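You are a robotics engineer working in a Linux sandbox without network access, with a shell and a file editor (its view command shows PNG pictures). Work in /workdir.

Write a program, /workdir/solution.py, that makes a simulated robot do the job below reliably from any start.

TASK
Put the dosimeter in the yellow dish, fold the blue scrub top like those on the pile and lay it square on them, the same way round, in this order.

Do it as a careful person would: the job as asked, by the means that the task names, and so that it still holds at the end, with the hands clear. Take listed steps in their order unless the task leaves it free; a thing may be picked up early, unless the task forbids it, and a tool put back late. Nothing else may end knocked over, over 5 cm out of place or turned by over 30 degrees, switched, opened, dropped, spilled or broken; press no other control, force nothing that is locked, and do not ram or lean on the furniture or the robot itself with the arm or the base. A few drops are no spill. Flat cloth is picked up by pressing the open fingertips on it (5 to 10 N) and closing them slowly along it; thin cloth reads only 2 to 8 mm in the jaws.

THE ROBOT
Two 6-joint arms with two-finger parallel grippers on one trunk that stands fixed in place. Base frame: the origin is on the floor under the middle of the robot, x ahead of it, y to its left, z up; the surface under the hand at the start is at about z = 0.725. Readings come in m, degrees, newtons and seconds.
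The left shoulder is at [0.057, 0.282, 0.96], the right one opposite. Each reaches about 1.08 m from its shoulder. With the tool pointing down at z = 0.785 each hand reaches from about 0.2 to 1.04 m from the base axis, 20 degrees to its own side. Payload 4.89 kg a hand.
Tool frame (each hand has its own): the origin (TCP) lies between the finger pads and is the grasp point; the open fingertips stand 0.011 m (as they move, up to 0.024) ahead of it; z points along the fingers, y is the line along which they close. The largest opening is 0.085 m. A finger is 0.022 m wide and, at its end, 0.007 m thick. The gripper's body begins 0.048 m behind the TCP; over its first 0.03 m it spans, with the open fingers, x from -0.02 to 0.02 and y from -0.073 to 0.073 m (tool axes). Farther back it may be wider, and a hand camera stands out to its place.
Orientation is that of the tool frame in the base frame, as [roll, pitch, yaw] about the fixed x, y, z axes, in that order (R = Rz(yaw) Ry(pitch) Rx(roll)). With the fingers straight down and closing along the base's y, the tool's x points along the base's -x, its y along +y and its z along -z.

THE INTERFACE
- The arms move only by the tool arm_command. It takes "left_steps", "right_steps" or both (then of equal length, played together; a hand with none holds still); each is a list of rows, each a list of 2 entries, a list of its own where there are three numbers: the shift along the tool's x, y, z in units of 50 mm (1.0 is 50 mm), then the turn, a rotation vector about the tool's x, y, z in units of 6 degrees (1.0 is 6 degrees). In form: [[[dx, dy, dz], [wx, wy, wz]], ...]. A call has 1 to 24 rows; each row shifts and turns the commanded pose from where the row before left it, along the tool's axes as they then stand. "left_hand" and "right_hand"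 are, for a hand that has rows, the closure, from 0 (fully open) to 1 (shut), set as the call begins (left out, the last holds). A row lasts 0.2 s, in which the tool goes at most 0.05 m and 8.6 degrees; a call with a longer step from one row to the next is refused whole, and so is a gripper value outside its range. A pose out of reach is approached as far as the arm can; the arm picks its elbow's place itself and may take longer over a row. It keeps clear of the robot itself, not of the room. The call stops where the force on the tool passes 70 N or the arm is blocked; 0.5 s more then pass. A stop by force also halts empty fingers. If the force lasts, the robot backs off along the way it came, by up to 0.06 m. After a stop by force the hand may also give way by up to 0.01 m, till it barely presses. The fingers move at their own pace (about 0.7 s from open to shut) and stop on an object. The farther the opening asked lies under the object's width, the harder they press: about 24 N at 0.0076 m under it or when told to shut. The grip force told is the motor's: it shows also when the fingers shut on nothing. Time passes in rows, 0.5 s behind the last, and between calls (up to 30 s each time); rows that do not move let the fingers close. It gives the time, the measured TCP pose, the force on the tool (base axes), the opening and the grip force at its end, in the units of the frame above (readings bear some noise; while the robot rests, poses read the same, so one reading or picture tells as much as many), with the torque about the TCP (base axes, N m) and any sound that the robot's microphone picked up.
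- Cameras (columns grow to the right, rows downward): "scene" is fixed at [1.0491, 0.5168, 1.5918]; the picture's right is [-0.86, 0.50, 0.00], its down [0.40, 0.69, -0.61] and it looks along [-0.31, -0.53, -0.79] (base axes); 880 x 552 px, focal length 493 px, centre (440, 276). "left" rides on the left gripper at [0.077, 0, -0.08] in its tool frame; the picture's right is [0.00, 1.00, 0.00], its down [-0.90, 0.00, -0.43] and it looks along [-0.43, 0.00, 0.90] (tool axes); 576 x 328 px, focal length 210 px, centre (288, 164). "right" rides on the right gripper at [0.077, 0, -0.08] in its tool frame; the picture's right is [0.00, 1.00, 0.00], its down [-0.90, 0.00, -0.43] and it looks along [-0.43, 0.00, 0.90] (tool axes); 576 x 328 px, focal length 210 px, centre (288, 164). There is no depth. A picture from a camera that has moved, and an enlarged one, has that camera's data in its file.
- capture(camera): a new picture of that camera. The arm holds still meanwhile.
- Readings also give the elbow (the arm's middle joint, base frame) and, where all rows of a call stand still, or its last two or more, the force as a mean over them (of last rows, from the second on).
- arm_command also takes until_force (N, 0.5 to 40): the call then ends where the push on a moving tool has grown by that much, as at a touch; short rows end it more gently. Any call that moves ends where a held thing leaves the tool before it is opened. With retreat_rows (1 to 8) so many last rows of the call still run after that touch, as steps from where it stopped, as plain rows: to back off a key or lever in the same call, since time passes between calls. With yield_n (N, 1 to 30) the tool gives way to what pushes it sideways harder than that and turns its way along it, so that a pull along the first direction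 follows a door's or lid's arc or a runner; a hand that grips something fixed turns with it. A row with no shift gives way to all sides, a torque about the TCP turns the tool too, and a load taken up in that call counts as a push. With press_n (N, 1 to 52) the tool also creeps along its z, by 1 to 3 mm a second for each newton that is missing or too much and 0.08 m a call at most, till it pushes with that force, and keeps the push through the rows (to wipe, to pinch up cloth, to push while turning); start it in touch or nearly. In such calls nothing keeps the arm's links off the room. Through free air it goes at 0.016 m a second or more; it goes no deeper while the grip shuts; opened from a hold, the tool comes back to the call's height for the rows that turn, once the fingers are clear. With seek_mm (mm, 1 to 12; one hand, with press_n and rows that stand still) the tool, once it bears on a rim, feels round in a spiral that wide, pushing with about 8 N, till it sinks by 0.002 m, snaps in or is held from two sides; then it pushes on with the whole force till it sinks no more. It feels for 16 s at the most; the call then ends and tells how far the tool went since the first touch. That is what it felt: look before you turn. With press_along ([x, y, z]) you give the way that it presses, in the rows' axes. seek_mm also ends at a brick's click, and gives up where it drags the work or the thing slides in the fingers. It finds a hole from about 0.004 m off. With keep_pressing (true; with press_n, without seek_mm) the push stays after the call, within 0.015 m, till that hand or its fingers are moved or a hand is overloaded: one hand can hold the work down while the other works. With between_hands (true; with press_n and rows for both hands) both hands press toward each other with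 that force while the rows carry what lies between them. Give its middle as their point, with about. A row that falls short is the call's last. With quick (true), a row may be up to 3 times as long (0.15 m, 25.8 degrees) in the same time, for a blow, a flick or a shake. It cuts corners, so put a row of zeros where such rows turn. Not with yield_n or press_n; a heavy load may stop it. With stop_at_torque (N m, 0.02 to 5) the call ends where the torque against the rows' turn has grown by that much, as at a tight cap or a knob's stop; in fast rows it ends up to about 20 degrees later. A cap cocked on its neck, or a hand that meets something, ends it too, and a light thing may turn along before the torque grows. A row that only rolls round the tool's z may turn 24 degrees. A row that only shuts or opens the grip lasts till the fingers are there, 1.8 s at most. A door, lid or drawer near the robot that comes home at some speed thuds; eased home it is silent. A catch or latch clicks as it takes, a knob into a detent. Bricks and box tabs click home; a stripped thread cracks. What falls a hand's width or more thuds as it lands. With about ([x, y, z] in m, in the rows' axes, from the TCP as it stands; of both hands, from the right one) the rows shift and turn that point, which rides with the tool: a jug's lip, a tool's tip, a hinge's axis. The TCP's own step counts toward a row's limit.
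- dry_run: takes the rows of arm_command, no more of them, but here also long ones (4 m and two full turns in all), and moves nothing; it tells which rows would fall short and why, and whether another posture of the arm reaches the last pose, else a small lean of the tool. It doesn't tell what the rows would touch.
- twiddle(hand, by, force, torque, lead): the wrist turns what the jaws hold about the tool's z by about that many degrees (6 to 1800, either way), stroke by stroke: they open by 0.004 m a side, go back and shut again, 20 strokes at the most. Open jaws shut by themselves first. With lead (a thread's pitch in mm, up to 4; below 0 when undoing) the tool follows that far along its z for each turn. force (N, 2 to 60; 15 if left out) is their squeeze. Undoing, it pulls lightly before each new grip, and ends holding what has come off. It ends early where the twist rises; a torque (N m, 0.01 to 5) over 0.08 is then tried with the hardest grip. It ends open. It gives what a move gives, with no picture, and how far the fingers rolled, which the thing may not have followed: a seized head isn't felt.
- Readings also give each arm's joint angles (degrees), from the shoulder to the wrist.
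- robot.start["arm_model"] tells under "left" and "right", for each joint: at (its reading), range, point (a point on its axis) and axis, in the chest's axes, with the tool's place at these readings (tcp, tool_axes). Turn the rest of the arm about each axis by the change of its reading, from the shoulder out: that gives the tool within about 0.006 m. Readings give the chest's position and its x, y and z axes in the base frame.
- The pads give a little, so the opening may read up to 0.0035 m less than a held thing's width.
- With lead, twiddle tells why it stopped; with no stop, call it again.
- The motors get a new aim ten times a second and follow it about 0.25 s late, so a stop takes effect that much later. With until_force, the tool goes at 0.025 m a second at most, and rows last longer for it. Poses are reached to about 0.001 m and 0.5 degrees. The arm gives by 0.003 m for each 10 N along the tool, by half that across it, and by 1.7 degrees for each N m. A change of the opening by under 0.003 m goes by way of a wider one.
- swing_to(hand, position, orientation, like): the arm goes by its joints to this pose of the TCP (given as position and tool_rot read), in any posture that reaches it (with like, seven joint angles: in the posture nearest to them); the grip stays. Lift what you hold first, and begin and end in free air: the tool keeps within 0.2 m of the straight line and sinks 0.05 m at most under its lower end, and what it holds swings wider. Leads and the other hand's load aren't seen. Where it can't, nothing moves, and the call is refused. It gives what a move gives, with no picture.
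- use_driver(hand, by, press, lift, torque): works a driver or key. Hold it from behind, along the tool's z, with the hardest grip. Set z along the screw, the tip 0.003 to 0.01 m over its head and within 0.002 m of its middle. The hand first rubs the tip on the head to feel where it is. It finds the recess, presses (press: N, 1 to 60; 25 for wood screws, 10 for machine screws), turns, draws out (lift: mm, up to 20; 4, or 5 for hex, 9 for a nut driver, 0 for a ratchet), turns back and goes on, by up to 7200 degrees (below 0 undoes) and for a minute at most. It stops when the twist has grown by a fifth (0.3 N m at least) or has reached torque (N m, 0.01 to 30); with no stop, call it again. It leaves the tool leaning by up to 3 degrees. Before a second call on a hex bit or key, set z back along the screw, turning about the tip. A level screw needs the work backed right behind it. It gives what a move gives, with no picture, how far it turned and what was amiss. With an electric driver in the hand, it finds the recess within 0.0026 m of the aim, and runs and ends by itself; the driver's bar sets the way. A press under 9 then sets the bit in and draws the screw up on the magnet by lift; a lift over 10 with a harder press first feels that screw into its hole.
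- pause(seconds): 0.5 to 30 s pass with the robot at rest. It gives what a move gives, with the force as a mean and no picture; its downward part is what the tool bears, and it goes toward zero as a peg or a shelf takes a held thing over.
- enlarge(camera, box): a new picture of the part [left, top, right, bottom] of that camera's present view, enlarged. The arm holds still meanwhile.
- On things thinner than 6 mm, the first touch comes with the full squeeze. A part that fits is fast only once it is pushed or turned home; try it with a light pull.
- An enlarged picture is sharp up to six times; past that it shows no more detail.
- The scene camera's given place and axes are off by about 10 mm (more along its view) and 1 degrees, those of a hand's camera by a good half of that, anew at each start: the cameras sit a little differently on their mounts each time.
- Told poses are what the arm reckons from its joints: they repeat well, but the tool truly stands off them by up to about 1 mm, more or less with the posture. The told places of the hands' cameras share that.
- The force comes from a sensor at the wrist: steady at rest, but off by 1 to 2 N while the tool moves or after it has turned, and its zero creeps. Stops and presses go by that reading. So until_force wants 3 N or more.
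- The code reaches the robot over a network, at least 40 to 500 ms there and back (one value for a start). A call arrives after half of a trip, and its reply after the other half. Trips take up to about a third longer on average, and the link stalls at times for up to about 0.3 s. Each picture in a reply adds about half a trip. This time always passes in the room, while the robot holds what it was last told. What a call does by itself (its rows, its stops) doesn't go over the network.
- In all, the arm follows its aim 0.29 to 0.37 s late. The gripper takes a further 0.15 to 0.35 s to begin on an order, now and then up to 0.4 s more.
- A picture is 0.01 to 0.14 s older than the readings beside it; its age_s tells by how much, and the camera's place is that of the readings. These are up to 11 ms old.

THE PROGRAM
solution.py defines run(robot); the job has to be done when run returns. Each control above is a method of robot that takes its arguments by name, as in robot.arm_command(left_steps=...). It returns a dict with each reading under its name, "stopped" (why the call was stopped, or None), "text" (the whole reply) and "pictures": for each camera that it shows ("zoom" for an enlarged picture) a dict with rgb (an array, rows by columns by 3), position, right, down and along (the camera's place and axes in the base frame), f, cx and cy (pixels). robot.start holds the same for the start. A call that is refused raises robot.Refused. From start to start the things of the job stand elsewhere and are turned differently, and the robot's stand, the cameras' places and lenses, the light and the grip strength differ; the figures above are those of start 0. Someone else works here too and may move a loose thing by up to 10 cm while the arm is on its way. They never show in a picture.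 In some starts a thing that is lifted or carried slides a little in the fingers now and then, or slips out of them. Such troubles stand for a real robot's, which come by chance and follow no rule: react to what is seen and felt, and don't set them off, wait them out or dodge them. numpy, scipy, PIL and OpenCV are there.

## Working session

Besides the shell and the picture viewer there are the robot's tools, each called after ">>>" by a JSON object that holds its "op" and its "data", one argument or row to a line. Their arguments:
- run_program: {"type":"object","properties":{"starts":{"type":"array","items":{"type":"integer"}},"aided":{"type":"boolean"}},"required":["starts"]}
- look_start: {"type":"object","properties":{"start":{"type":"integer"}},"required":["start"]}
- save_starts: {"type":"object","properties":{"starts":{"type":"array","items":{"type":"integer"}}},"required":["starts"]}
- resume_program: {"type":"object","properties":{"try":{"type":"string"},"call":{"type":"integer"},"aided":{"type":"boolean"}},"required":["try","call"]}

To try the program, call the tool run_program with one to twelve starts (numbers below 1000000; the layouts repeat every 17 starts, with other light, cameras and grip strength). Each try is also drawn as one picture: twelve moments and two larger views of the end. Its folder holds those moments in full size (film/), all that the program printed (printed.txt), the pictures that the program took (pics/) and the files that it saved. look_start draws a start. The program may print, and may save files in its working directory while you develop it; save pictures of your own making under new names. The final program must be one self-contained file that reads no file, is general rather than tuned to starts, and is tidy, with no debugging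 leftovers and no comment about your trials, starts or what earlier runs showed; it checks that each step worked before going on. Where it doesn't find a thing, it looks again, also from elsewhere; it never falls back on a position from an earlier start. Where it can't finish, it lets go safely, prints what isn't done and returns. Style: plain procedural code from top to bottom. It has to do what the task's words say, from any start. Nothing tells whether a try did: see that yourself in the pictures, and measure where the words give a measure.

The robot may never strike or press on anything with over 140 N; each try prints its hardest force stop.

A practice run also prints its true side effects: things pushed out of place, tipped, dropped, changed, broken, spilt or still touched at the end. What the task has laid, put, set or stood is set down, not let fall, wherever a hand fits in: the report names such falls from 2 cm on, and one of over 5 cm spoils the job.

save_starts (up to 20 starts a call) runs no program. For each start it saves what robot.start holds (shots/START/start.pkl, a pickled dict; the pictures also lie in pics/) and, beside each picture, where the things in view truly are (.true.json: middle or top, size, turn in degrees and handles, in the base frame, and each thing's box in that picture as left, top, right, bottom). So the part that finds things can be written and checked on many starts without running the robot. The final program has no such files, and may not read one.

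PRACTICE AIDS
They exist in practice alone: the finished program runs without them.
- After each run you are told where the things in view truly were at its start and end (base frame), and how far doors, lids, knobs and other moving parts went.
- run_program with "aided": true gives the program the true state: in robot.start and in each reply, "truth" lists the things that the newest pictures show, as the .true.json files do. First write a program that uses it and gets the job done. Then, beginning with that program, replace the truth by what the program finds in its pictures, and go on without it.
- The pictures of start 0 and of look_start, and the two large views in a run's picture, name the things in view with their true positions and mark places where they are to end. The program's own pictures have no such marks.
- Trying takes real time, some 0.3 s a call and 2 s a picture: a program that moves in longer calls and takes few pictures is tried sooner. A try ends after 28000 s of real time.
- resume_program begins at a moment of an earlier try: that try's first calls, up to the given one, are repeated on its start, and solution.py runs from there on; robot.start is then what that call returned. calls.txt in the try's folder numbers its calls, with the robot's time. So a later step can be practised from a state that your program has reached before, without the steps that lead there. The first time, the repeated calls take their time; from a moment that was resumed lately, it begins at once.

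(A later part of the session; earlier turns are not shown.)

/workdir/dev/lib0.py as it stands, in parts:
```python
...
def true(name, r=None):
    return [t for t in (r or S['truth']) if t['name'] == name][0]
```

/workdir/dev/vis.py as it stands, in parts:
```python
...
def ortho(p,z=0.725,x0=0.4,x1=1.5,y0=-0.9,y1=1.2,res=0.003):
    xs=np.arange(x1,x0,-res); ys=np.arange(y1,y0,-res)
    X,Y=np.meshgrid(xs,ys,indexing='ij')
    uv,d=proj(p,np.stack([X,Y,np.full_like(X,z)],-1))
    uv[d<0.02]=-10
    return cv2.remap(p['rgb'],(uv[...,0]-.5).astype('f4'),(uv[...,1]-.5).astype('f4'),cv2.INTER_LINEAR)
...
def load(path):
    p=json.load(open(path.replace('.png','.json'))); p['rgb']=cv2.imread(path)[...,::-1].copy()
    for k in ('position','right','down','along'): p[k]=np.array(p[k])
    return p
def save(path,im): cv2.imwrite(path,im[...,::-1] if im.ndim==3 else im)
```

```bash
cd /workdir; ls runs runs/002_start4 runs/002_start4/*/; cut -c1-260 runs/002_start4/printed.txt | grep -E "call|still|shot|dict_keys"; cat runs/002_start4/calls.txt | cut -c1-200
```

```text
runs:
002_start4

runs/002_start4:
calls.txt
film
film.png
pics
printed.txt
solution.py

runs/002_start4/film/:
00_0s.png
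01_0s.png
02_6s.png
03_6s.png
04_6s.png
05_9s.png
06_9s.png
07_12s.png
08_12s.png
09_12s.png
10_15s.png
11_15s.png

runs/002_start4/pics/:
000_left.json
000_left.png
000_right.json
000_right.png
000_scene.json
000_scene.png
002_zoom.json
002_zoom.png
007_scene.json
007_scene.png
009_scene.json
009_scene.png
010_right.json
010_right.png
011_left.json
011_left.png
  call 7 rows sim 2.1 real 3.2 t=2.1 [('left', [0.8594, 0.4481, 0.9001], [-0.4, -0.7, 0.0], 0.0853), ('right', [0.7854, -0.0948, 1.0006], [-0.6, 0.1, 0.2], 0.0853)] None
dict_keys(['stopped', 'text', 't', 'left_position', 'left_tool_rot', 'left_force', 'left_ft_torque', 'left_finger_gap', 'left_gripper_force', 'left_joint angles', 'left_elbow', 'right_position', 'right_tool_rot', 'right_force', 'right_ft_torque', 'right_finger
  call 3 rows sim 1.5 real 10.0 t=3.6 [('left', [0.8607, 0.4481, 0.795], [0.1, 0.0, 1.5], 0.0853)] None
  still 1 rows sim 2.7 real 52.5 t=6.3 [('left', [0.8602, 0.4482, 0.7951], [0.7, -0.4, 0.7], 0.0092, 43.2)] None
  call 11 rows sim 2.9 real 55.1 t=9.2 [('left', [0.7518, 0.301, 1.1999], [-0.2, -0.3, -3.0], 0.0092), ('right', [0.5013, -0.3005, 1.2003], [2.5, 0.7, -0.8], 0.0853)] None
  shot scene real 2.6 [{'name': 'blue scrub top', 'centre': [0.786, 0.298, 1.078], 'corners': [[0.716, 0.221, 1.023], [0.868, 0.223, 0.973], [0.855, 0.391, 0.939], [0.69, 0.334, 1.149]], 'top_z': 1.233, 'own_corners': [[0.762, 0.314, 0.935], [0.818, 0.284, 1.0
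  call 7 rows sim 2.2 real 33.2 t=11.4 [('left', [0.7189, 0.301, 1.5006], [-2.0, -1.1, -3.0], 0.0092)] None
  shot scene real 2.6 [{'name': 'blue scrub top', 'centre': [0.78, 0.301, 1.409], 'corners': [[0.776, 0.202, 1.319], [0.89, 0.312, 1.338], [0.805, 0.403, 1.27], [0.684, 0.312, 1.462]], 'top_z': 1.547, 'own_corners': [[0.789, 0.344, 1.273], [0.82, 0.281, 1.359]
  shot right real 3.8 [{'name': 'blue scrub top', 'centre': [0.78, 0.301, 1.409], 'corners': [[0.777, 0.202, 1.319], [0.88, 0.243, 1.326], [0.804, 0.404, 1.27], [0.684, 0.312, 1.462]], 'top_z': 1.547, 'own_corners': [[0.788, 0.345, 1.273], [0.82, 0.282, 1.358]
  shot left real 3.0 [{'name': 'blue scrub top', 'centre': [0.78, 0.301, 1.409], 'corners': [[0.778, 0.202, 1.318], [0.891, 0.314, 1.338], [0.793, 0.406, 1.265], [0.684, 0.312, 1.462]], 'top_z': 1.547, 'own_corners': [[0.791, 0.346, 1.273], [0.821, 0.282, 1.35
1 2.1 s arm_command
2 2.2 s enlarge
3 3.6 s arm_command
4 6.3 s arm_command
5 9.2 s arm_command
6 9.3 s capture
7 11.4 s arm_command
8 11.5 s capture
9 11.7 s capture
10 11.8 s capture
11 15.4 s pause
```

View /workdir/runs/002_start4/film.png

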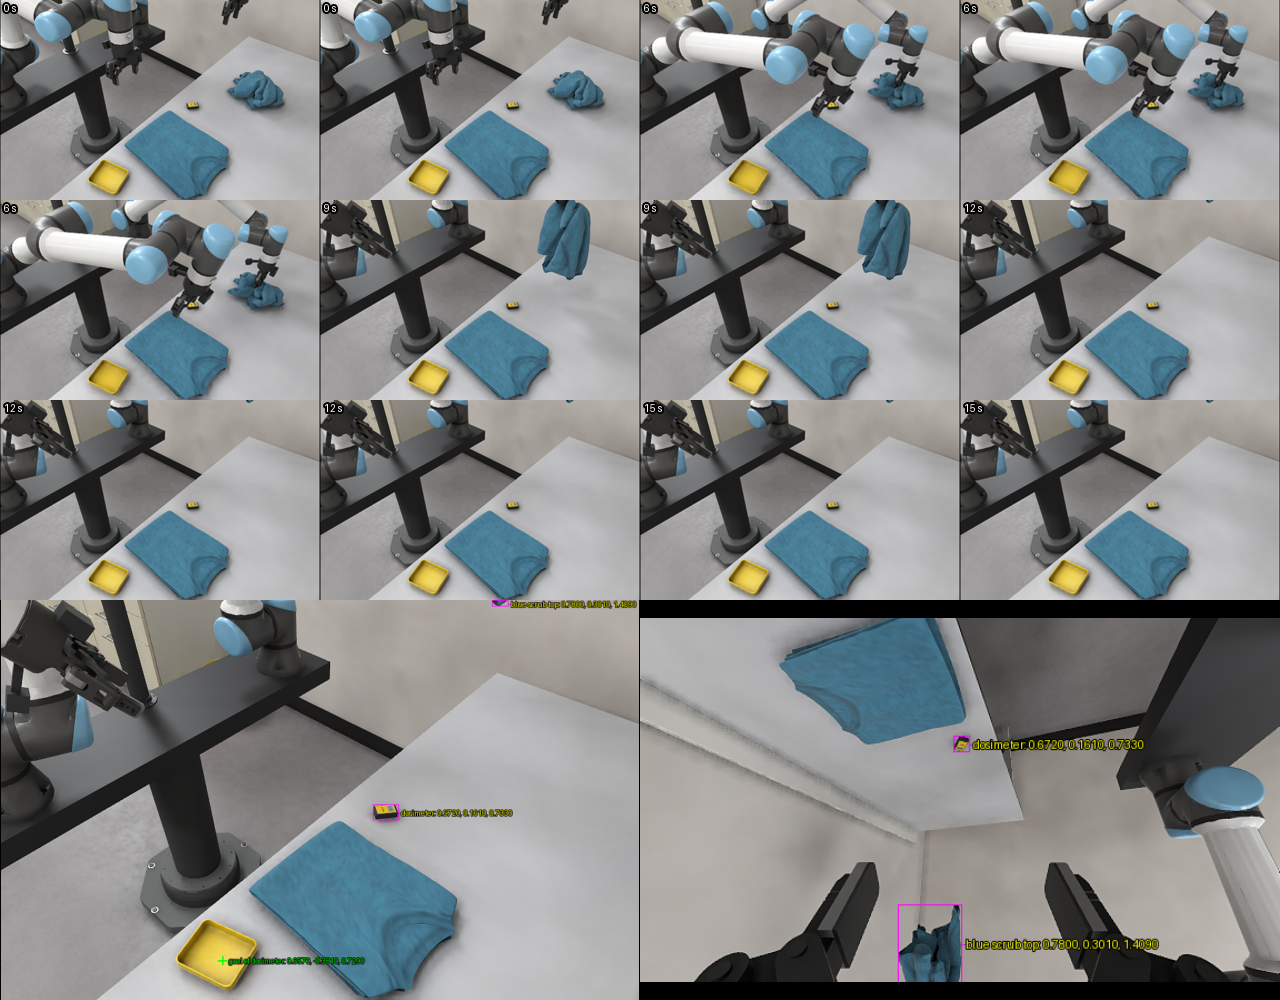

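View /workdir/runs/002_start4/pics/002_zoom.png

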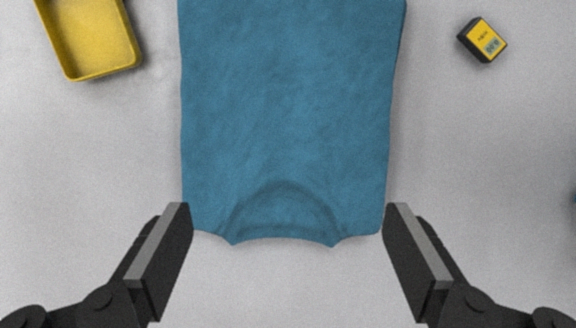

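View /workdir/runs/002_start4/pics/007_scene.png

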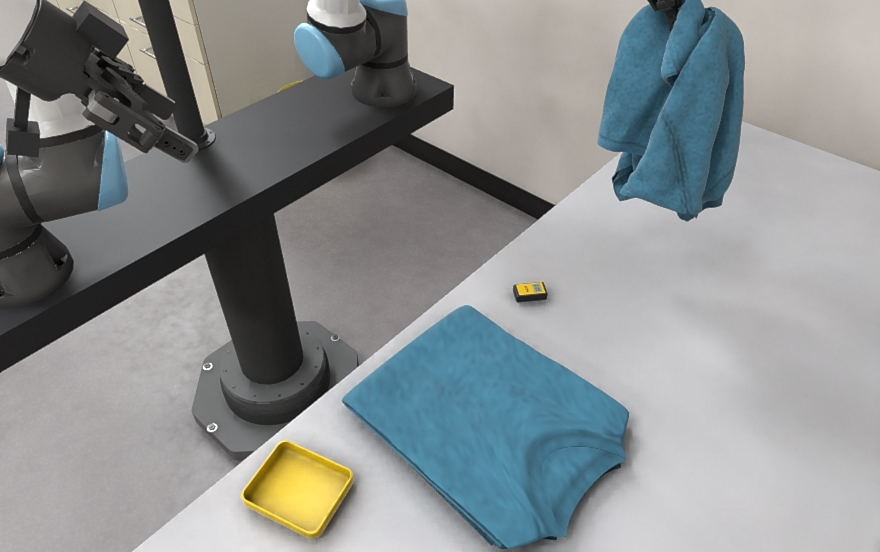

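```bash
cd /workdir; cat runs/002_start4/pics/002_zoom.json; grep dict_keys runs/002_start4/printed.txt; lscpu | head -20; uptime
```

```text
{"position": [0.7318, -0.0949, 1.097], "right": [0.0024, 1.0, -0.0002], "down": [0.9832, -0.0024, 0.1827], "along": [0.1827, -0.0006, -0.9832], "f": 264.4, "cx": 285.5, "cy": 131.2, "age_s": 0.11}dict_keys(['stopped', 'text', 't', 'left_position', 'left_tool_rot', 'left_force', 'left_ft_torque', 'left_finger_gap', 'left_gripper_force', 'left_joint angles', 'left_elbow', 'right_position', 'right_tool_rot', 'right_force', 'right_ft_torque', 'right_finger_gap', 'right_gripper_force', 'right_joint angles', 'right_elbow', "left joints allow a turn about the tool's z of", "right joints allow a turn about the tool's z of", 'chest position', 'chest axes', 'truth', 'pictures']) dict_keys([])
 22:23:01 up 13 min,  0 users,  load average: 0.00, 0.04, 0.01bash: lscpu: command not found
```

```bash
cd /workdir/dev; python3 - <<'E'
from vis import *
ims=[]
for s in [1,2,3,5,7,9,10,13]:
    d=pickle.load(open(f'/workdir/shots/{s}/start.pkl','rb'))
    for c in ('left','right'):
        im=d['pictures'][c]['rgb'].copy(); cv2.putText(im,f'{s}{c}',(5,20),0,.6,(255,0,0),1); ims.append(im)
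save('../pics/hands.png',np.vstack([np.hstack(ims[i:i+3]) for i in range(0,15,3)]))
E
```

```text
(no output)
```

View /workdir/pics/hands.png

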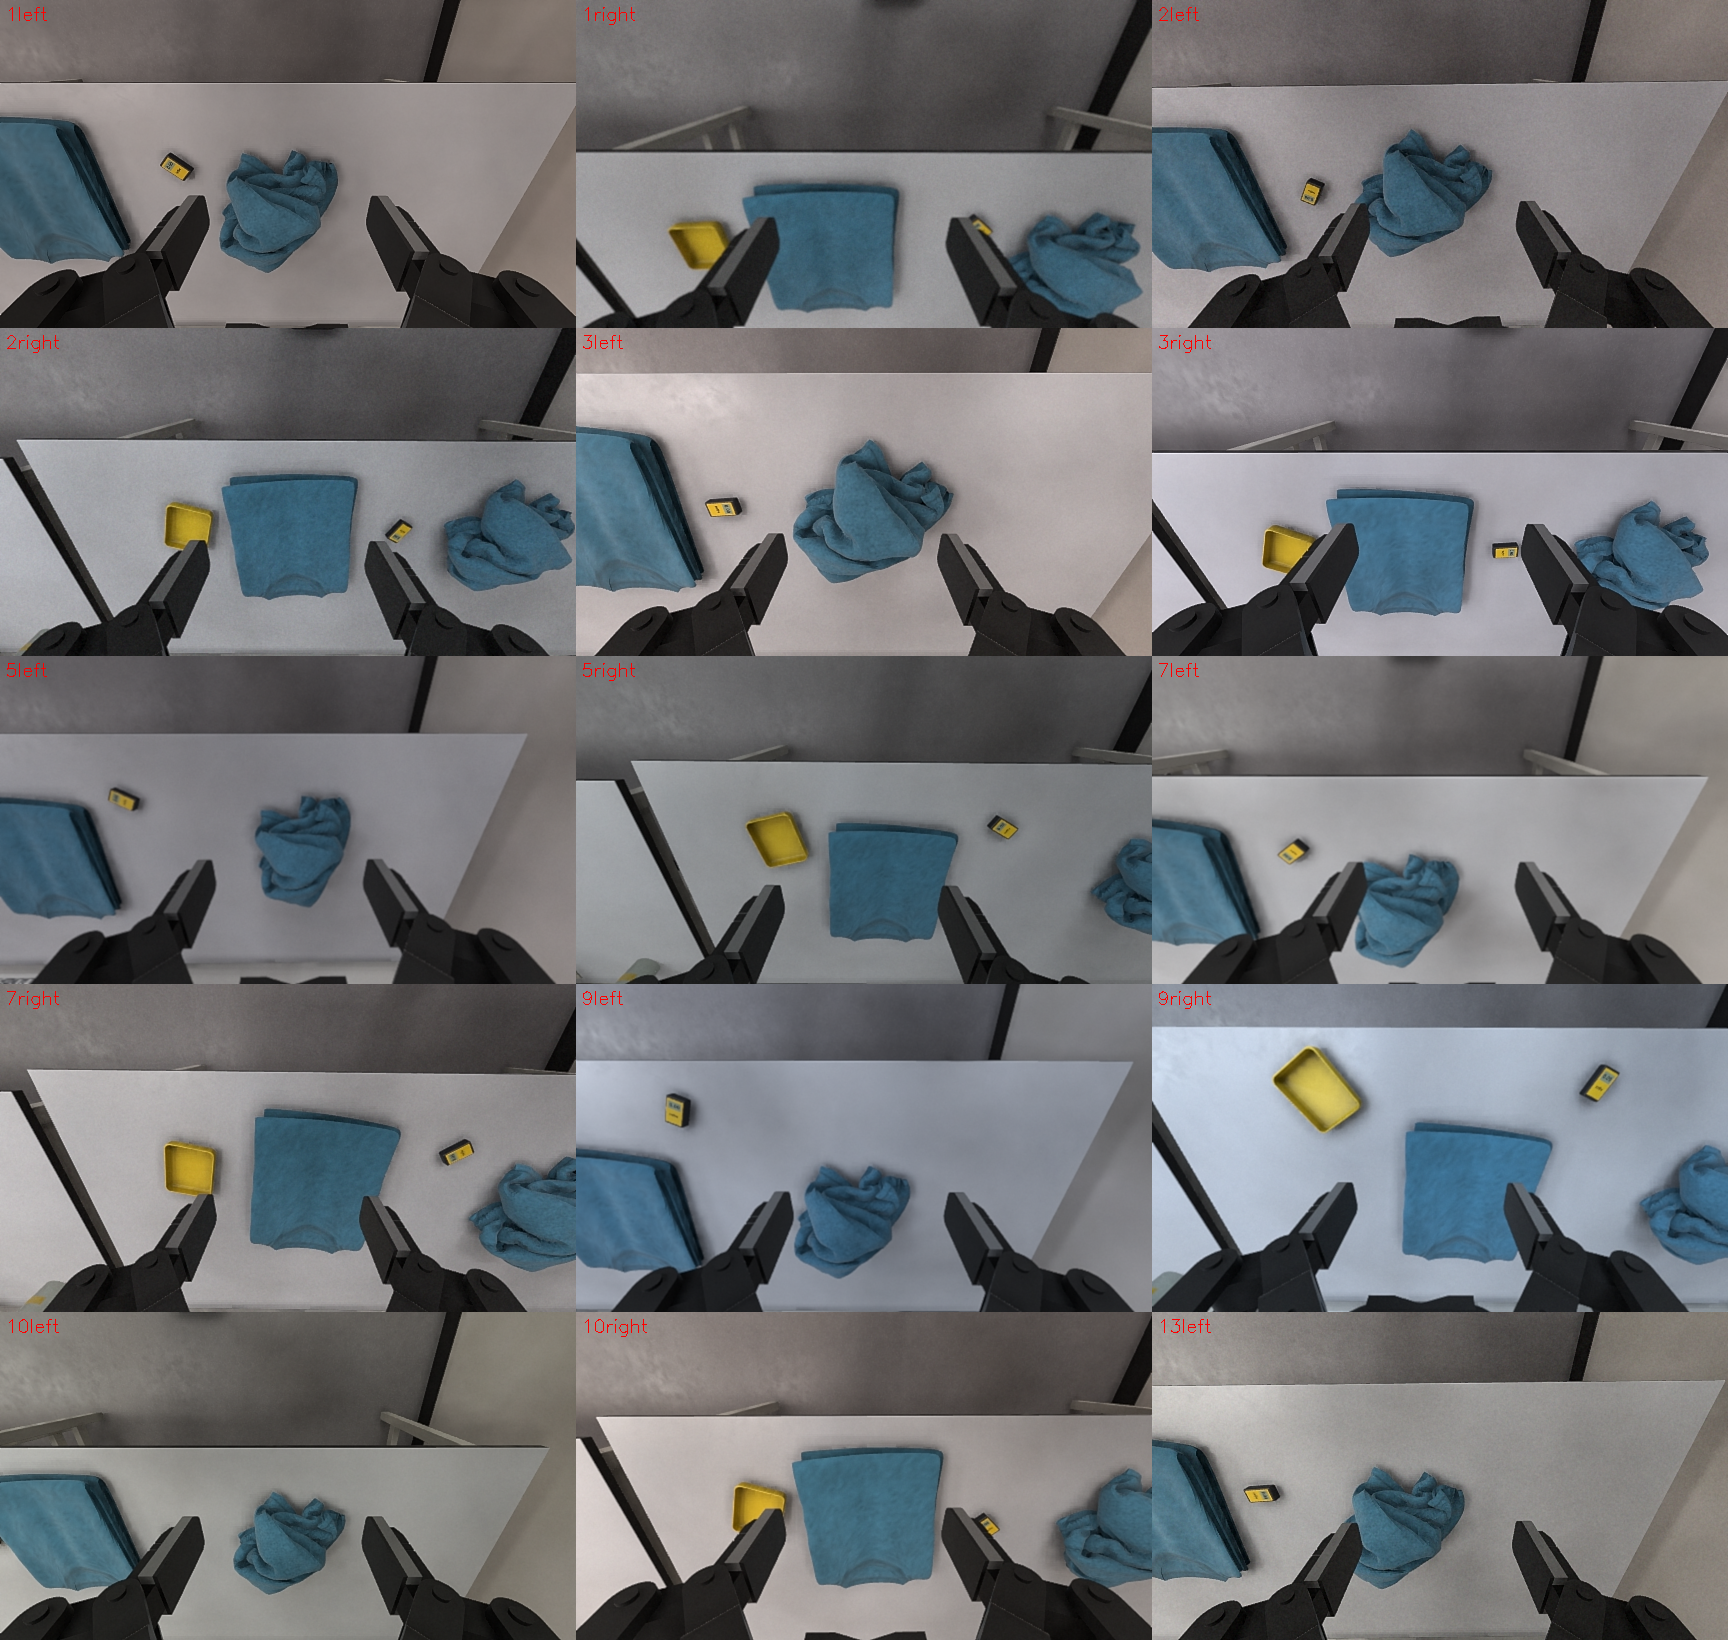

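```bash
cd /workdir/dev; python3 - <<'E'
from vis import *
from scipy.optimize import least_squares
from scipy.spatial.transform import Rotation as Rot
ims=[]
for s in [1,2,3,5,7,9]:
    d=pickle.load(open(f'/workdir/shots/{s}/start.pkl','rb'))
    ims.append(cv2.resize(d['pictures']['left']['rgb'][180:270,150:430],None,fx=3,fy=3,interpolation=cv2.INTER_CUBIC))
save('../pics/f.png',np.vstack([np.hstack(ims[i:i+2]) for i in range(0,6,2)]))
# raw errors of the yellow label seen by each camera
for s in range(17):
    d=pickle.load(open(f'/workdir/shots/{s}/start.pkl','rb'))
    t=json.load(open(f'/workdir/shots/{s}/pics/000_scene.true.json'))['things']
    c=np.array([x for x in t if x['name']=='dosimeter'][0]['centre'])
    out=[]
    for cam in ('scene','left','right'):
        o=ortho(d['pictures'][cam],0.742,c[0]-.07,c[0]+.07,c[1]-.07,c[1]+.07,0.001).astype(float)
        m=(np.minimum(o[...,0],o[...,1])-o[...,2])>0.35*o[...,0]+8
        pts=np.argwhere(m).astype('f4')
        if len(pts)>50:
            (a,b),sz,an=cv2.minAreaRect(pts); out.append((cam,round(70-a),round(70-b),np.round(sorted(sz)).tolist()))
    print(s,out)
E
```

```text
0 [('scene', -12, 16, [29.0, 49.0]), ('left', 4, 1, [28.0, 48.0]), ('right', -4, -8, [27.0, 43.0])]
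1 [('scene', -6, -6, [25.0, 45.0]), ('left', -8, 1, [28.0, 49.0]), ('right', 16, 20, [16.0, 32.0])]
2 [('scene', -2, 16, [29.0, 48.0]), ('left', 1, 4, [30.0, 47.0]), ('right', 7, 2, [28.0, 52.0])]
3 [('scene', -5, 7, [17.0, 17.0]), ('left', 1, 2, [27.0, 49.0]), ('right', -12, 3, [28.0, 50.0])]
4 [('scene', -14, -1, [28.0, 49.0]), ('left', -1, 10, [26.0, 47.0]), ('right', 2, -4, [29.0, 32.0])]
5 [('scene', -5, -4, [29.0, 49.0]), ('left', 6, 7, [23.0, 27.0]), ('right', 19, 1, [30.0, 51.0])]
6 []
7 [('scene', 45, -26, [29.0, 49.0]), ('left', -6, 11, [28.0, 31.0]), ('right', 7, -2, [27.0, 50.0])]
8 [('scene', -15, 16, [27.0, 50.0]), ('left', -6, 2, [29.0, 47.0]), ('right', -2, 8, [30.0, 49.0])]
9 [('scene', 12, 12, [28.0, 49.0]), ('left', 8, 2, [26.0, 28.0]), ('right', -1, -9, [27.0, 48.0])]
10 [('scene', 23, -15, [30.0, 51.0]), ('right', -7, 2, [24.0, 49.0])]
11 [('scene', 26, 33, [30.0, 52.0]), ('right', 1, 9, [30.0, 51.0])]
12 [('scene', 2, -20, [30.0, 50.0]), ('left', -11, -32, [6.0, 14.0]), ('right', -1, -19, [29.0, 31.0])]
13 [('scene', -23, -20, [30.0, 50.0]), ('left', 8, -4, [27.0, 51.0]), ('right', 4, 2, [29.0, 51.0])]
14 [('scene', -22, -28, [30.0, 47.0]), ('left', -4, 2, [28.0, 31.0]), ('right', 4, -1, [27.0, 50.0])]
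15 [('scene', -1, -2, [28.0, 49.0]), ('left', 7, -6, [29.0, 50.0]), ('right', 1, 1, [29.0, 49.0])]
16 [('scene', -7, 12, [27.0, 50.0]), ('left', 6, 8, [28.0, 29.0]), ('right', 1, 1, [30.0, 49.0])]
```

View /workdir/pics/f.png

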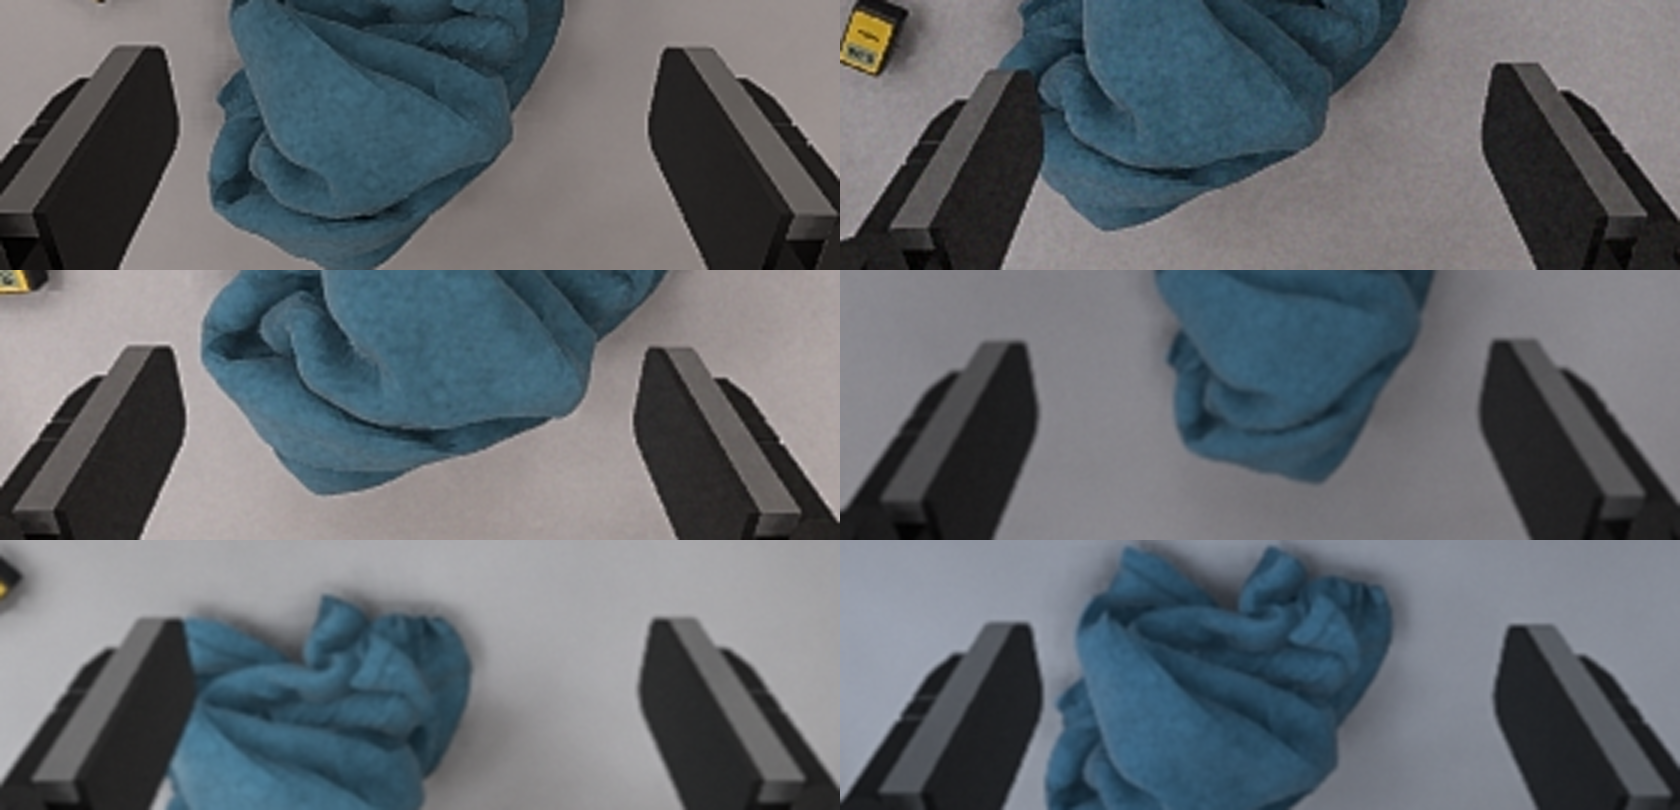

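```bash
cd /workdir/dev; cat > a_base.py <<'E'
"""Put the dosimeter in the dish, then spread, fold and pile the scrub top.

A hand's pose is six numbers: the TCP's x, y, z, the lean of the fingers away from straight
down (degrees toward +x and toward +y) and the yaw (degrees; 0 closes along y, camera behind).
"""
import cv2
import numpy as np
from scipy import ndimage
from scipy.optimize import least_squares
from scipy.spatial.transform import Rotation

TABLE = 0.725
HANDS = ("left", "right")
SIDE = {"left": 1, "right": -1}
OTHER = {"left": "right", "right": "left"}
FOOT = {"left": np.array([0.06, 0.42]), "right": np.array([0.06, -0.42])}
SHOULDER_Z, UPPER_ARM, FOREARM, WRIST_OFFSET, WRIST_LINK, TOOL_LENGTH = 0.96, 0.425, 0.392, 0.134, 0.1, 0.242
FULL_OPENING = 0.085
DOSIMETER_HEIGHT, DISH_HEIGHT, DISH_FLOOR = 0.017, 0.022, 0.004

state = {}


class Trouble(Exception):
    """A step has not worked."""


# ---------------------------------------------------------------- geometry

def unit(degrees):
    return np.array([np.cos(np.radians(degrees)), np.sin(np.radians(degrees))])


def heading(vector):
    return float(np.degrees(np.arctan2(vector[1], vector[0])))


def wrap(degrees, period=360.0):
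    return (degrees + period / 2) % period - period / 2


def length(vector):
    return float(np.linalg.norm(vector))


def make_pose(xy, z, yaw=0.0, lean=(0.0, 0.0)):
    return np.array([xy[0], xy[1], z, lean[0], lean[1], yaw], float)


def tool_axes(pose):
    lean = Rotation.from_rotvec([pose[4], -pose[3], 0.0], degrees=True)
    return (lean * Rotation.from_euler("z", pose[5], degrees=True)).as_matrix() * [-1, 1, -1]


def bearing(hand, xy):
    return heading(np.asarray(xy[:2]) - FOOT[hand])


def arm_posture(hand, pose):
    """Spare reach, wrist bend and roll, and the place of the forearm's end at this pose."""
    mirror = np.array([1, SIDE[hand], 1])
    axes = tool_axes(pose)
    x, z = axes[:, 0] * mirror, axes[:, 2] * mirror
    shoulder = np.append(FOOT["left"], SHOULDER_Z)
    wrist = pose[:3] * mirror - TOOL_LENGTH * z - shoulder
    pan = np.arctan2(wrist[1], wrist[0]) + np.arcsin(WRIST_OFFSET / max(length(wrist[:2]), WRIST_OFFSET))
    out, across = np.array([np.cos(pan), np.sin(pan), 0]), np.array([-np.sin(pan), np.cos(pan), 0])
    pitch = np.arctan2(z @ out, -z[2])
    link = out * np.cos(pitch) + [0, 0, np.sin(pitch)]
    forearm_end = wrist - WRIST_LINK * link + WRIST_OFFSET * across
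    roll = np.degrees(np.arctan2(x @ np.cross(z, link), -x @ link))
    expected = SIDE[hand] * pose[5] - np.degrees(pan)
    return {"spare": UPPER_ARM + FOREARM - length(forearm_end), "ahead": forearm_end @ out,
            "bend": np.degrees(np.arcsin(z @ across)), "roll": expected + wrap(roll - expected),
            "forearm_end": (forearm_end + shoulder) * mirror}


def reachable(hand, pose, spare=0.008):
    posture = arm_posture(hand, pose)
    camera_z = pose[2] + tool_axes(pose)[2] @ [0.077, 0, -0.08]
    return (spare < posture["spare"] < 0.6 and abs(posture["bend"]) < 66 and abs(posture["roll"]) < 168
            and posture["forearm_end"][2] > TABLE + 0.125 and camera_z > TABLE + 0.05)


def lean_to_reach(hand, pose, spare=0.015):
    """The pose with as little extra outward lean as brings it within reach."""
    for extra in range(0, 110, 3):
        trial = pose.copy()
        trial[3:5] += extra * unit(bearing(hand, pose))
        if reachable(hand, trial, spare):
            return trial
    raise Trouble(f"the {hand} hand cannot reach {np.round(pose[:3], 2)}")


# ---------------------------------------------------------------- motion

def reading(hand, name):
    return state["reply"][f"{hand}_{name}"]


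def pose_of(hand):
    axes = Rotation.from_euler("xyz", reading(hand, "tool_rot"), degrees=True).as_matrix()
    lean = np.degrees(np.arccos(np.clip(-axes[2, 2], -1, 1))) * unit(heading(axes[:, 2]))
    pose = np.concatenate([reading(hand, "position"), lean, [0.0]])
    twist = tool_axes(pose).T @ axes
    joints = reading(hand, "joint angles")
    expected = SIDE[hand] * (joints[-1] - joints[0])
    pose[5] = expected + wrap(-heading(twist[:, 0]) - expected)
    return pose


def shifted(pose, dx=0.0, dy=0.0, dz=0.0):
    return pose + [dx, dy, dz, 0, 0, 0]


def command(rows, opening=None, **options):
    arguments = {f"{hand}_steps": steps for hand, steps in rows.items()}
    for hand, width in (opening or {}).items():
        arguments[f"{hand}_hand"] = float(np.clip(1 - width / FULL_OPENING, 0, 1))
    state["reply"] = state["robot"].arm_command(**arguments, **options)
    return state["reply"]["stopped"]


def move(ways, speed=0.24, opening=None, **options):
    """Take each named hand through its pose or list of poses; gives why it stopped short, if it did."""
    ways = {hand: np.vstack([pose_of(hand), way]) for hand, way in ways.items()}
    quick = speed > 0.245
    most_shift, most_turn = speed * 0.2, 16.0 if quick else 8.0
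    samples = {hand: [way[0]] for hand, way in ways.items()}
    for leg in range(max(len(way) for way in ways.values()) - 1):
        legs = {hand: way[min(leg + 1, len(way) - 1)] - samples[hand][-1] for hand, way in ways.items()}
        count = int(np.ceil(max(max(length(d[:3]) / most_shift, (length(d[3:5]) + abs(d[5])) / most_turn, 1)
                                for d in legs.values())))
        for hand, difference in legs.items():
            begin = samples[hand][-1]
            samples[hand] += [begin + difference * (k + 1) / count for k in range(count)]
    rows = {hand: [] for hand in ways}
    for hand, poses in samples.items():
        frames = [tool_axes(pose) for pose in poses]
        for k in range(len(poses) - 1):
            shift = frames[k].T @ (poses[k + 1][:3] - poses[k][:3])
            turn = Rotation.from_matrix(frames[k].T @ frames[k + 1]).as_rotvec(degrees=True)
            rows[hand].append([(shift / 0.05).tolist(), (turn / 6).tolist()])
    if quick:
        options["quick"] = True
    for first in range(0, max(len(steps) for steps in rows.values()), 24):
        stopped = command({hand: steps[first:first + 24] for hand, steps in rows.items()},
                          opening if first == 0 else None, **options)
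        if stopped:
            return stopped
    return None


def set_fingers(opening, rows=1, **options):
    return command({hand: [[[0, 0, 0], [0, 0, 0]]] * rows for hand in opening}, opening, **options)


def rest_pose(hand):
    return make_pose([0.42, 0.42 * SIDE[hand]], TABLE + 0.36)


# ---------------------------------------------------------------- pictures

def corrected(picture, mount):
    """The picture with its camera's place and axes put right by the mount's error (m, radians)."""
    axes = np.column_stack([picture["right"], picture["down"], picture["along"]])
    return {"rgb": picture["rgb"], "f": picture["f"], "middle": np.array([picture["cx"], picture["cy"]]) - 0.5,
            "position": picture["position"] + axes @ mount[:3],
            "axes": axes @ Rotation.from_rotvec(mount[3:]).as_matrix()}


def raw_picture(camera):
    return state["robot"].capture(camera=camera)["pictures"][camera]


def look(camera):
    return corrected(raw_picture(camera), state["mount"][camera])


def to_pixels(view, points):
    local = (np.asarray(points) - view["position"]) @ view["axes"]
    return view["middle"] + view["f"] * local[..., :2] / np.maximum(local[..., 2:], 1e-3)


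def rays(view, pixels):
    flat = (np.asarray(pixels, float) - view["middle"]) / view["f"]
    return np.concatenate([flat, np.ones_like(flat[..., :1])], -1) @ view["axes"].T


def to_level(view, pixels, z):
    """Where the pixels' lines of sight meet the level plane at height z."""
    ray = rays(view, pixels)
    return view["position"][:2] + ray[..., :2] * (z - view["position"][2]) / np.minimum(ray[..., 2:], -1e-3)


def viewing_pose(hand, target, distance, yaw=0.0, lean=(0.0, 0.0), spot=(0.0, -0.1)):
    """A pose from which the target shows at this spot of the picture (right, down; in focal lengths)."""
    sight = np.array([-0.43, 0, 0.90]) + spot[0] * np.array([0, 1, 0]) + spot[1] * np.array([-0.90, 0, -0.43])
    offset = np.array([0.077, 0, -0.08]) + distance * sight / length(sight)
    for extra in range(0, 90, 4):
        pose = make_pose([0, 0], 0, yaw, np.asarray(lean) + extra * unit(bearing(hand, target)))
        pose[:3] = target - tool_axes(pose) @ offset
        if reachable(hand, pose, 0.015):
            return pose
    raise Trouble(f"the {hand} hand cannot look at {np.round(target, 2)}")


def yellow_mask(rgb):
    red, green, blue = cv2.GaussianBlur(rgb, (0, 0), 0.6).astype(float).transpose(2, 0, 1)
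    return np.minimum(red, green) - blue > 0.3 * red + 12


def yellow_patches(view, z):
    """The yellow patches of a picture as level rectangles at height z."""
    mask = yellow_mask(view["rgb"])
    labels, count = ndimage.label(ndimage.binary_dilation(mask, iterations=3))
    patches = []
    for label in range(1, count + 1):
        pixels = np.argwhere(mask & (labels == label))[:, ::-1]
        if len(pixels) < 25:
            continue
        centre, size, angle = cv2.minAreaRect((to_level(view, pixels, z) * 1000).astype(np.float32))
        patches.append({"centre": np.array(centre) / 1000, "size": np.sort(size) / 1000,
                        "along": angle if size[0] > size[1] else angle + 90})
    return patches


def find_yellow(view, z, size, slack):
    """The patch on the bench that is nearest to this size, or None."""
    misfit = lambda patch: np.abs(patch["size"] / size - 1).max()
    patches = [patch for patch in yellow_patches(view, z) if misfit(patch) < slack
               and 0.5 < patch["centre"][0] < 1.15 and abs(patch["centre"][1]) < 0.98]
    return min(patches, key=misfit, default=None)


def find_dosimeter(view, slack=0.25):
    return find_yellow(view, TABLE + DOSIMETER_HEIGHT, [0.028, 0.049], slack)


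def find_dish(view, slack=0.15):
    return find_yellow(view, TABLE + DISH_HEIGHT, [0.1, 0.12], slack)

E
cat > dbg.py <<'E'

# ---- DEBUG
import time, pickle, json
T0 = time.time()
def log(*a):
    print('[%6.1f %5.0f]' % (state['reply']['t'], time.time() - T0), *a, flush=True)
_command = command
def command(rows, opening=None, **options):
    t0 = time.time(); s0 = state['reply']['t']
    st = _command(rows, opening, **options)
    r = state['reply']
    log('call%d %d rows sim %.1f real %.0f' % (bump(), len(next(iter(rows.values()))), r['t'] - s0, time.time() - t0),
        ' '.join('%s %s F%s g%.4f' % (h[0], np.round(pose_of(h), 3).tolist()[:3] + np.round(pose_of(h)[3:]).tolist(), r[h + '_force'], r[h + '_finger_gap']) for h in rows), options or '', 'STOP ' + st if st else '')
    return st
def bump():
    state['calls'] = state.get('calls', 0) + 1
    return state['calls']
def raw_picture(camera):
    r = state["robot"].capture(camera=camera)
    n = bump()
    for t in r.get('truth') or []:
        state.setdefault('truth', {})[t['name']] = t
    top = [t for t in r.get('truth') or [] if t['name'] == 'blue scrub top']
    log('pic%d' % n, camera, *[(t['own_corners'], t['neck'], t['lies_open'], t['top_z']) for t in top])
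    return r["pictures"][camera]
def begin(robot):
    state.update(robot=robot, reply=robot.start, mount={c: np.zeros(6) for c in ('left', 'right', 'scene')})
    state['truth'] = {}
    for t in reversed(robot.start.get('truth') or []):
        state['truth'][t['name']] = t
    print('wall', time.strftime('%H:%M:%S'))
E
cat > e2.py <<'E'

CAL = [(0, 0.45, (0, -0.1)), (80, 0.40, (-0.7, -0.2)), (80, 0.24, (0.0, -0.3)), (0, 0.24, (0, -0.1)), (-80, 0.24, (0.0, -0.3)), (-80, 0.40, (0.7, -0.2))]
def run(robot):
    begin(robot)
    d = state['truth']['dosimeter']; print(d)
    c = np.array(d['centre']) + [0, 0, 0.0085]
    for hand in HANDS:
        for k, (yaw, dist, spot) in enumerate(CAL):
            w = {hand: viewing_pose(hand, c, dist, bearing(hand, c) + yaw, spot=spot)}
            if k == 0:
                w[OTHER[hand]] = rest_pose(OTHER[hand])
            move(w, speed=0.45)
            p = find_dosimeter(look(hand))
            log(p, state['truth']['dosimeter']['centre'])
    print('wall', time.strftime('%H:%M:%S'))
E
cat a_base.py dbg.py e2.py > ../solution.py
python3 - <<'E'
import sys; sys.path.insert(0,'/workdir')
from solution import *
for s in range(17):
    d=pickle.load(open(f'/workdir/shots/{s}/start.pkl','rb')); state['reply']=d
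    t=json.load(open(f'/workdir/shots/{s}/pics/000_scene.true.json'))['things']
    c=np.array([x for x in t if x['name']=='dosimeter'][0]['centre'])
    if s<2:
        for h in HANDS: print(pose_of(h).round(2), arm_posture(h,pose_of(h)), d[h+'_joint angles'])
    if s in (11,13):
        for h in HANDS:
            for yaw,dist,spot in CAL: print(s,h,viewing_pose(h,c,dist,bearing(h,c)+yaw,spot=spot).round(2))
state['reply']={'right_position':[0.5014, -0.3002, 1.2004],'right_tool_rot':[-179.9, 40.0, -110.0],'right_joint angles':[-24.1, -17.3, 0.0, 103.5, 82.9, 50.1, -95.3]}
print(pose_of('right'),arm_posture('right',pose_of('right')))
E
```

```text
[ 0.67  0.27  1.03 -0.   -0.   -0.1 ] {'spare': 0.22002689472851622, 'ahead': np.float64(0.5118042579126104), 'bend': np.float64(0.0), 'roll': np.float64(1.0074892130116055), 'forearm_end': array([0.57170865, 0.41010778, 1.2673    ])} [1.1, 18.0, 0.0, 86.3, 104.3, 90.0, 1.0]
[ 0.62 -0.28  1.   -0.1   0.   -0.1 ] {'spare': 0.2766500574281827, 'ahead': np.float64(0.4581600481004563), 'bend': np.float64(-0.0017899485590671957), 'roll': np.float64(1.0256187102400673), 'forearm_end': array([ 0.51810026, -0.41259869,  1.24647414])} [0.9, 12.0, 0.0, 97.3, 109.2, 90.0, 1.0]
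[ 0.65  0.33  1.03 -0.   -0.    0.  ] {'spare': 0.2414641751346729, 'ahead': np.float64(0.4805648714829377), 'bend': np.float64(0.0), 'roll': np.float64(-4.250655629813741), 'forearm_end': array([0.539243  , 0.45561942, 1.2767    ])} [-4.3, 13.6, 0.0, 90.6, 104.3, 90.0, -4.3]
[ 0.55 -0.13  1.    0.1   0.    0.  ] {'spare': 0.2871153800750823, 'ahead': np.float64(0.44965669820091986), 'bend': np.float64(0.029660305764171894), 'roll': np.float64(17.25367216888013), 'forearm_end': array([ 0.48942251, -0.28663039,  1.24033295])} [17.3, 11.2, 0.0, 99.2, 110.5, 90.0, 17.3]
11 left [  0.82   0.11   1.08   0.     0.   -22.52]
11 left [ 0.69  0.2   0.97  0.    0.   57.48]
11 left [ 0.9   0.12  0.89  3.7  -1.53 57.48]
11 left [  0.88   0.08   0.88   0.     0.   -22.52]
11 left [ 8.7000e-01  4.0000e-02  8.9000e-01  3.7000e+00 -1.5300e+00 -1.0252e+02]
11 left [   0.66    0.13    0.97    0.      0.   -102.52]
11 right [7.800e-01 1.000e-02 1.060e+00 6.850e+00 4.130e+00 3.112e+01]
11 right [ 6.7000e-01 -1.0000e-02  9.7000e-01  0.0000e+00  0.0000e+00  1.1112e+02]
11 right [8.4000e-01 1.0000e-01 8.9000e-01 1.0270e+01 6.2000e+00 1.1112e+02]
11 right [ 0.86  0.06  0.87 10.27  6.2  31.12]
11 right [ 8.800e-01  3.000e-02  8.900e-01  1.027e+01  6.200e+00 -4.888e+01]
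11 right [  0.71  -0.07   0.97   0.     0.   -48.88]
13 left [  0.68  -0.17   1.06   5.79  -5.52 -43.63]
13 left [ 0.63 -0.07  0.97  0.    0.   36.37]
13 left [  0.77  -0.2    0.89  11.58 -11.04  36.37]
13 left [  0.74  -0.23   0.87   8.69  -8.28 -43.63]
13 left [   0.71   -0.26    0.89   11.58  -11.04 -123.63]
13 left [ 5.8000e-01 -1.2000e-01  9.7000e-01  0.0000e+00  0.0000e+00 -1.2363e+02]
13 right [ 0.69 -0.27  1.08  0.    0.   13.4 ]
13 right [ 0.54 -0.27  0.97  0.    0.   93.4 ]
13 right [ 0.76 -0.21  0.89  0.    0.   93.4 ]
13 right [ 0.76 -0.25  0.88  0.    0.   13.4 ]
13 right [  0.78  -0.29   0.89   0.     0.   -66.6 ]
13 right [  0.56  -0.34   0.97   0.     0.   -66.6 ]
[ 0.5014     -0.3002      1.2004     13.78285089 37.55051719 69.96360297] {'spare': 0.3106548490797092, 'ahead': np.float64(0.26501845486131803), 'bend': np.float64(-39.889979883373016), 'roll': np.float64(-95.17914745059609), 'forearm_end': array([ 0.30203883, -0.52794437,  1.39145177])}
```

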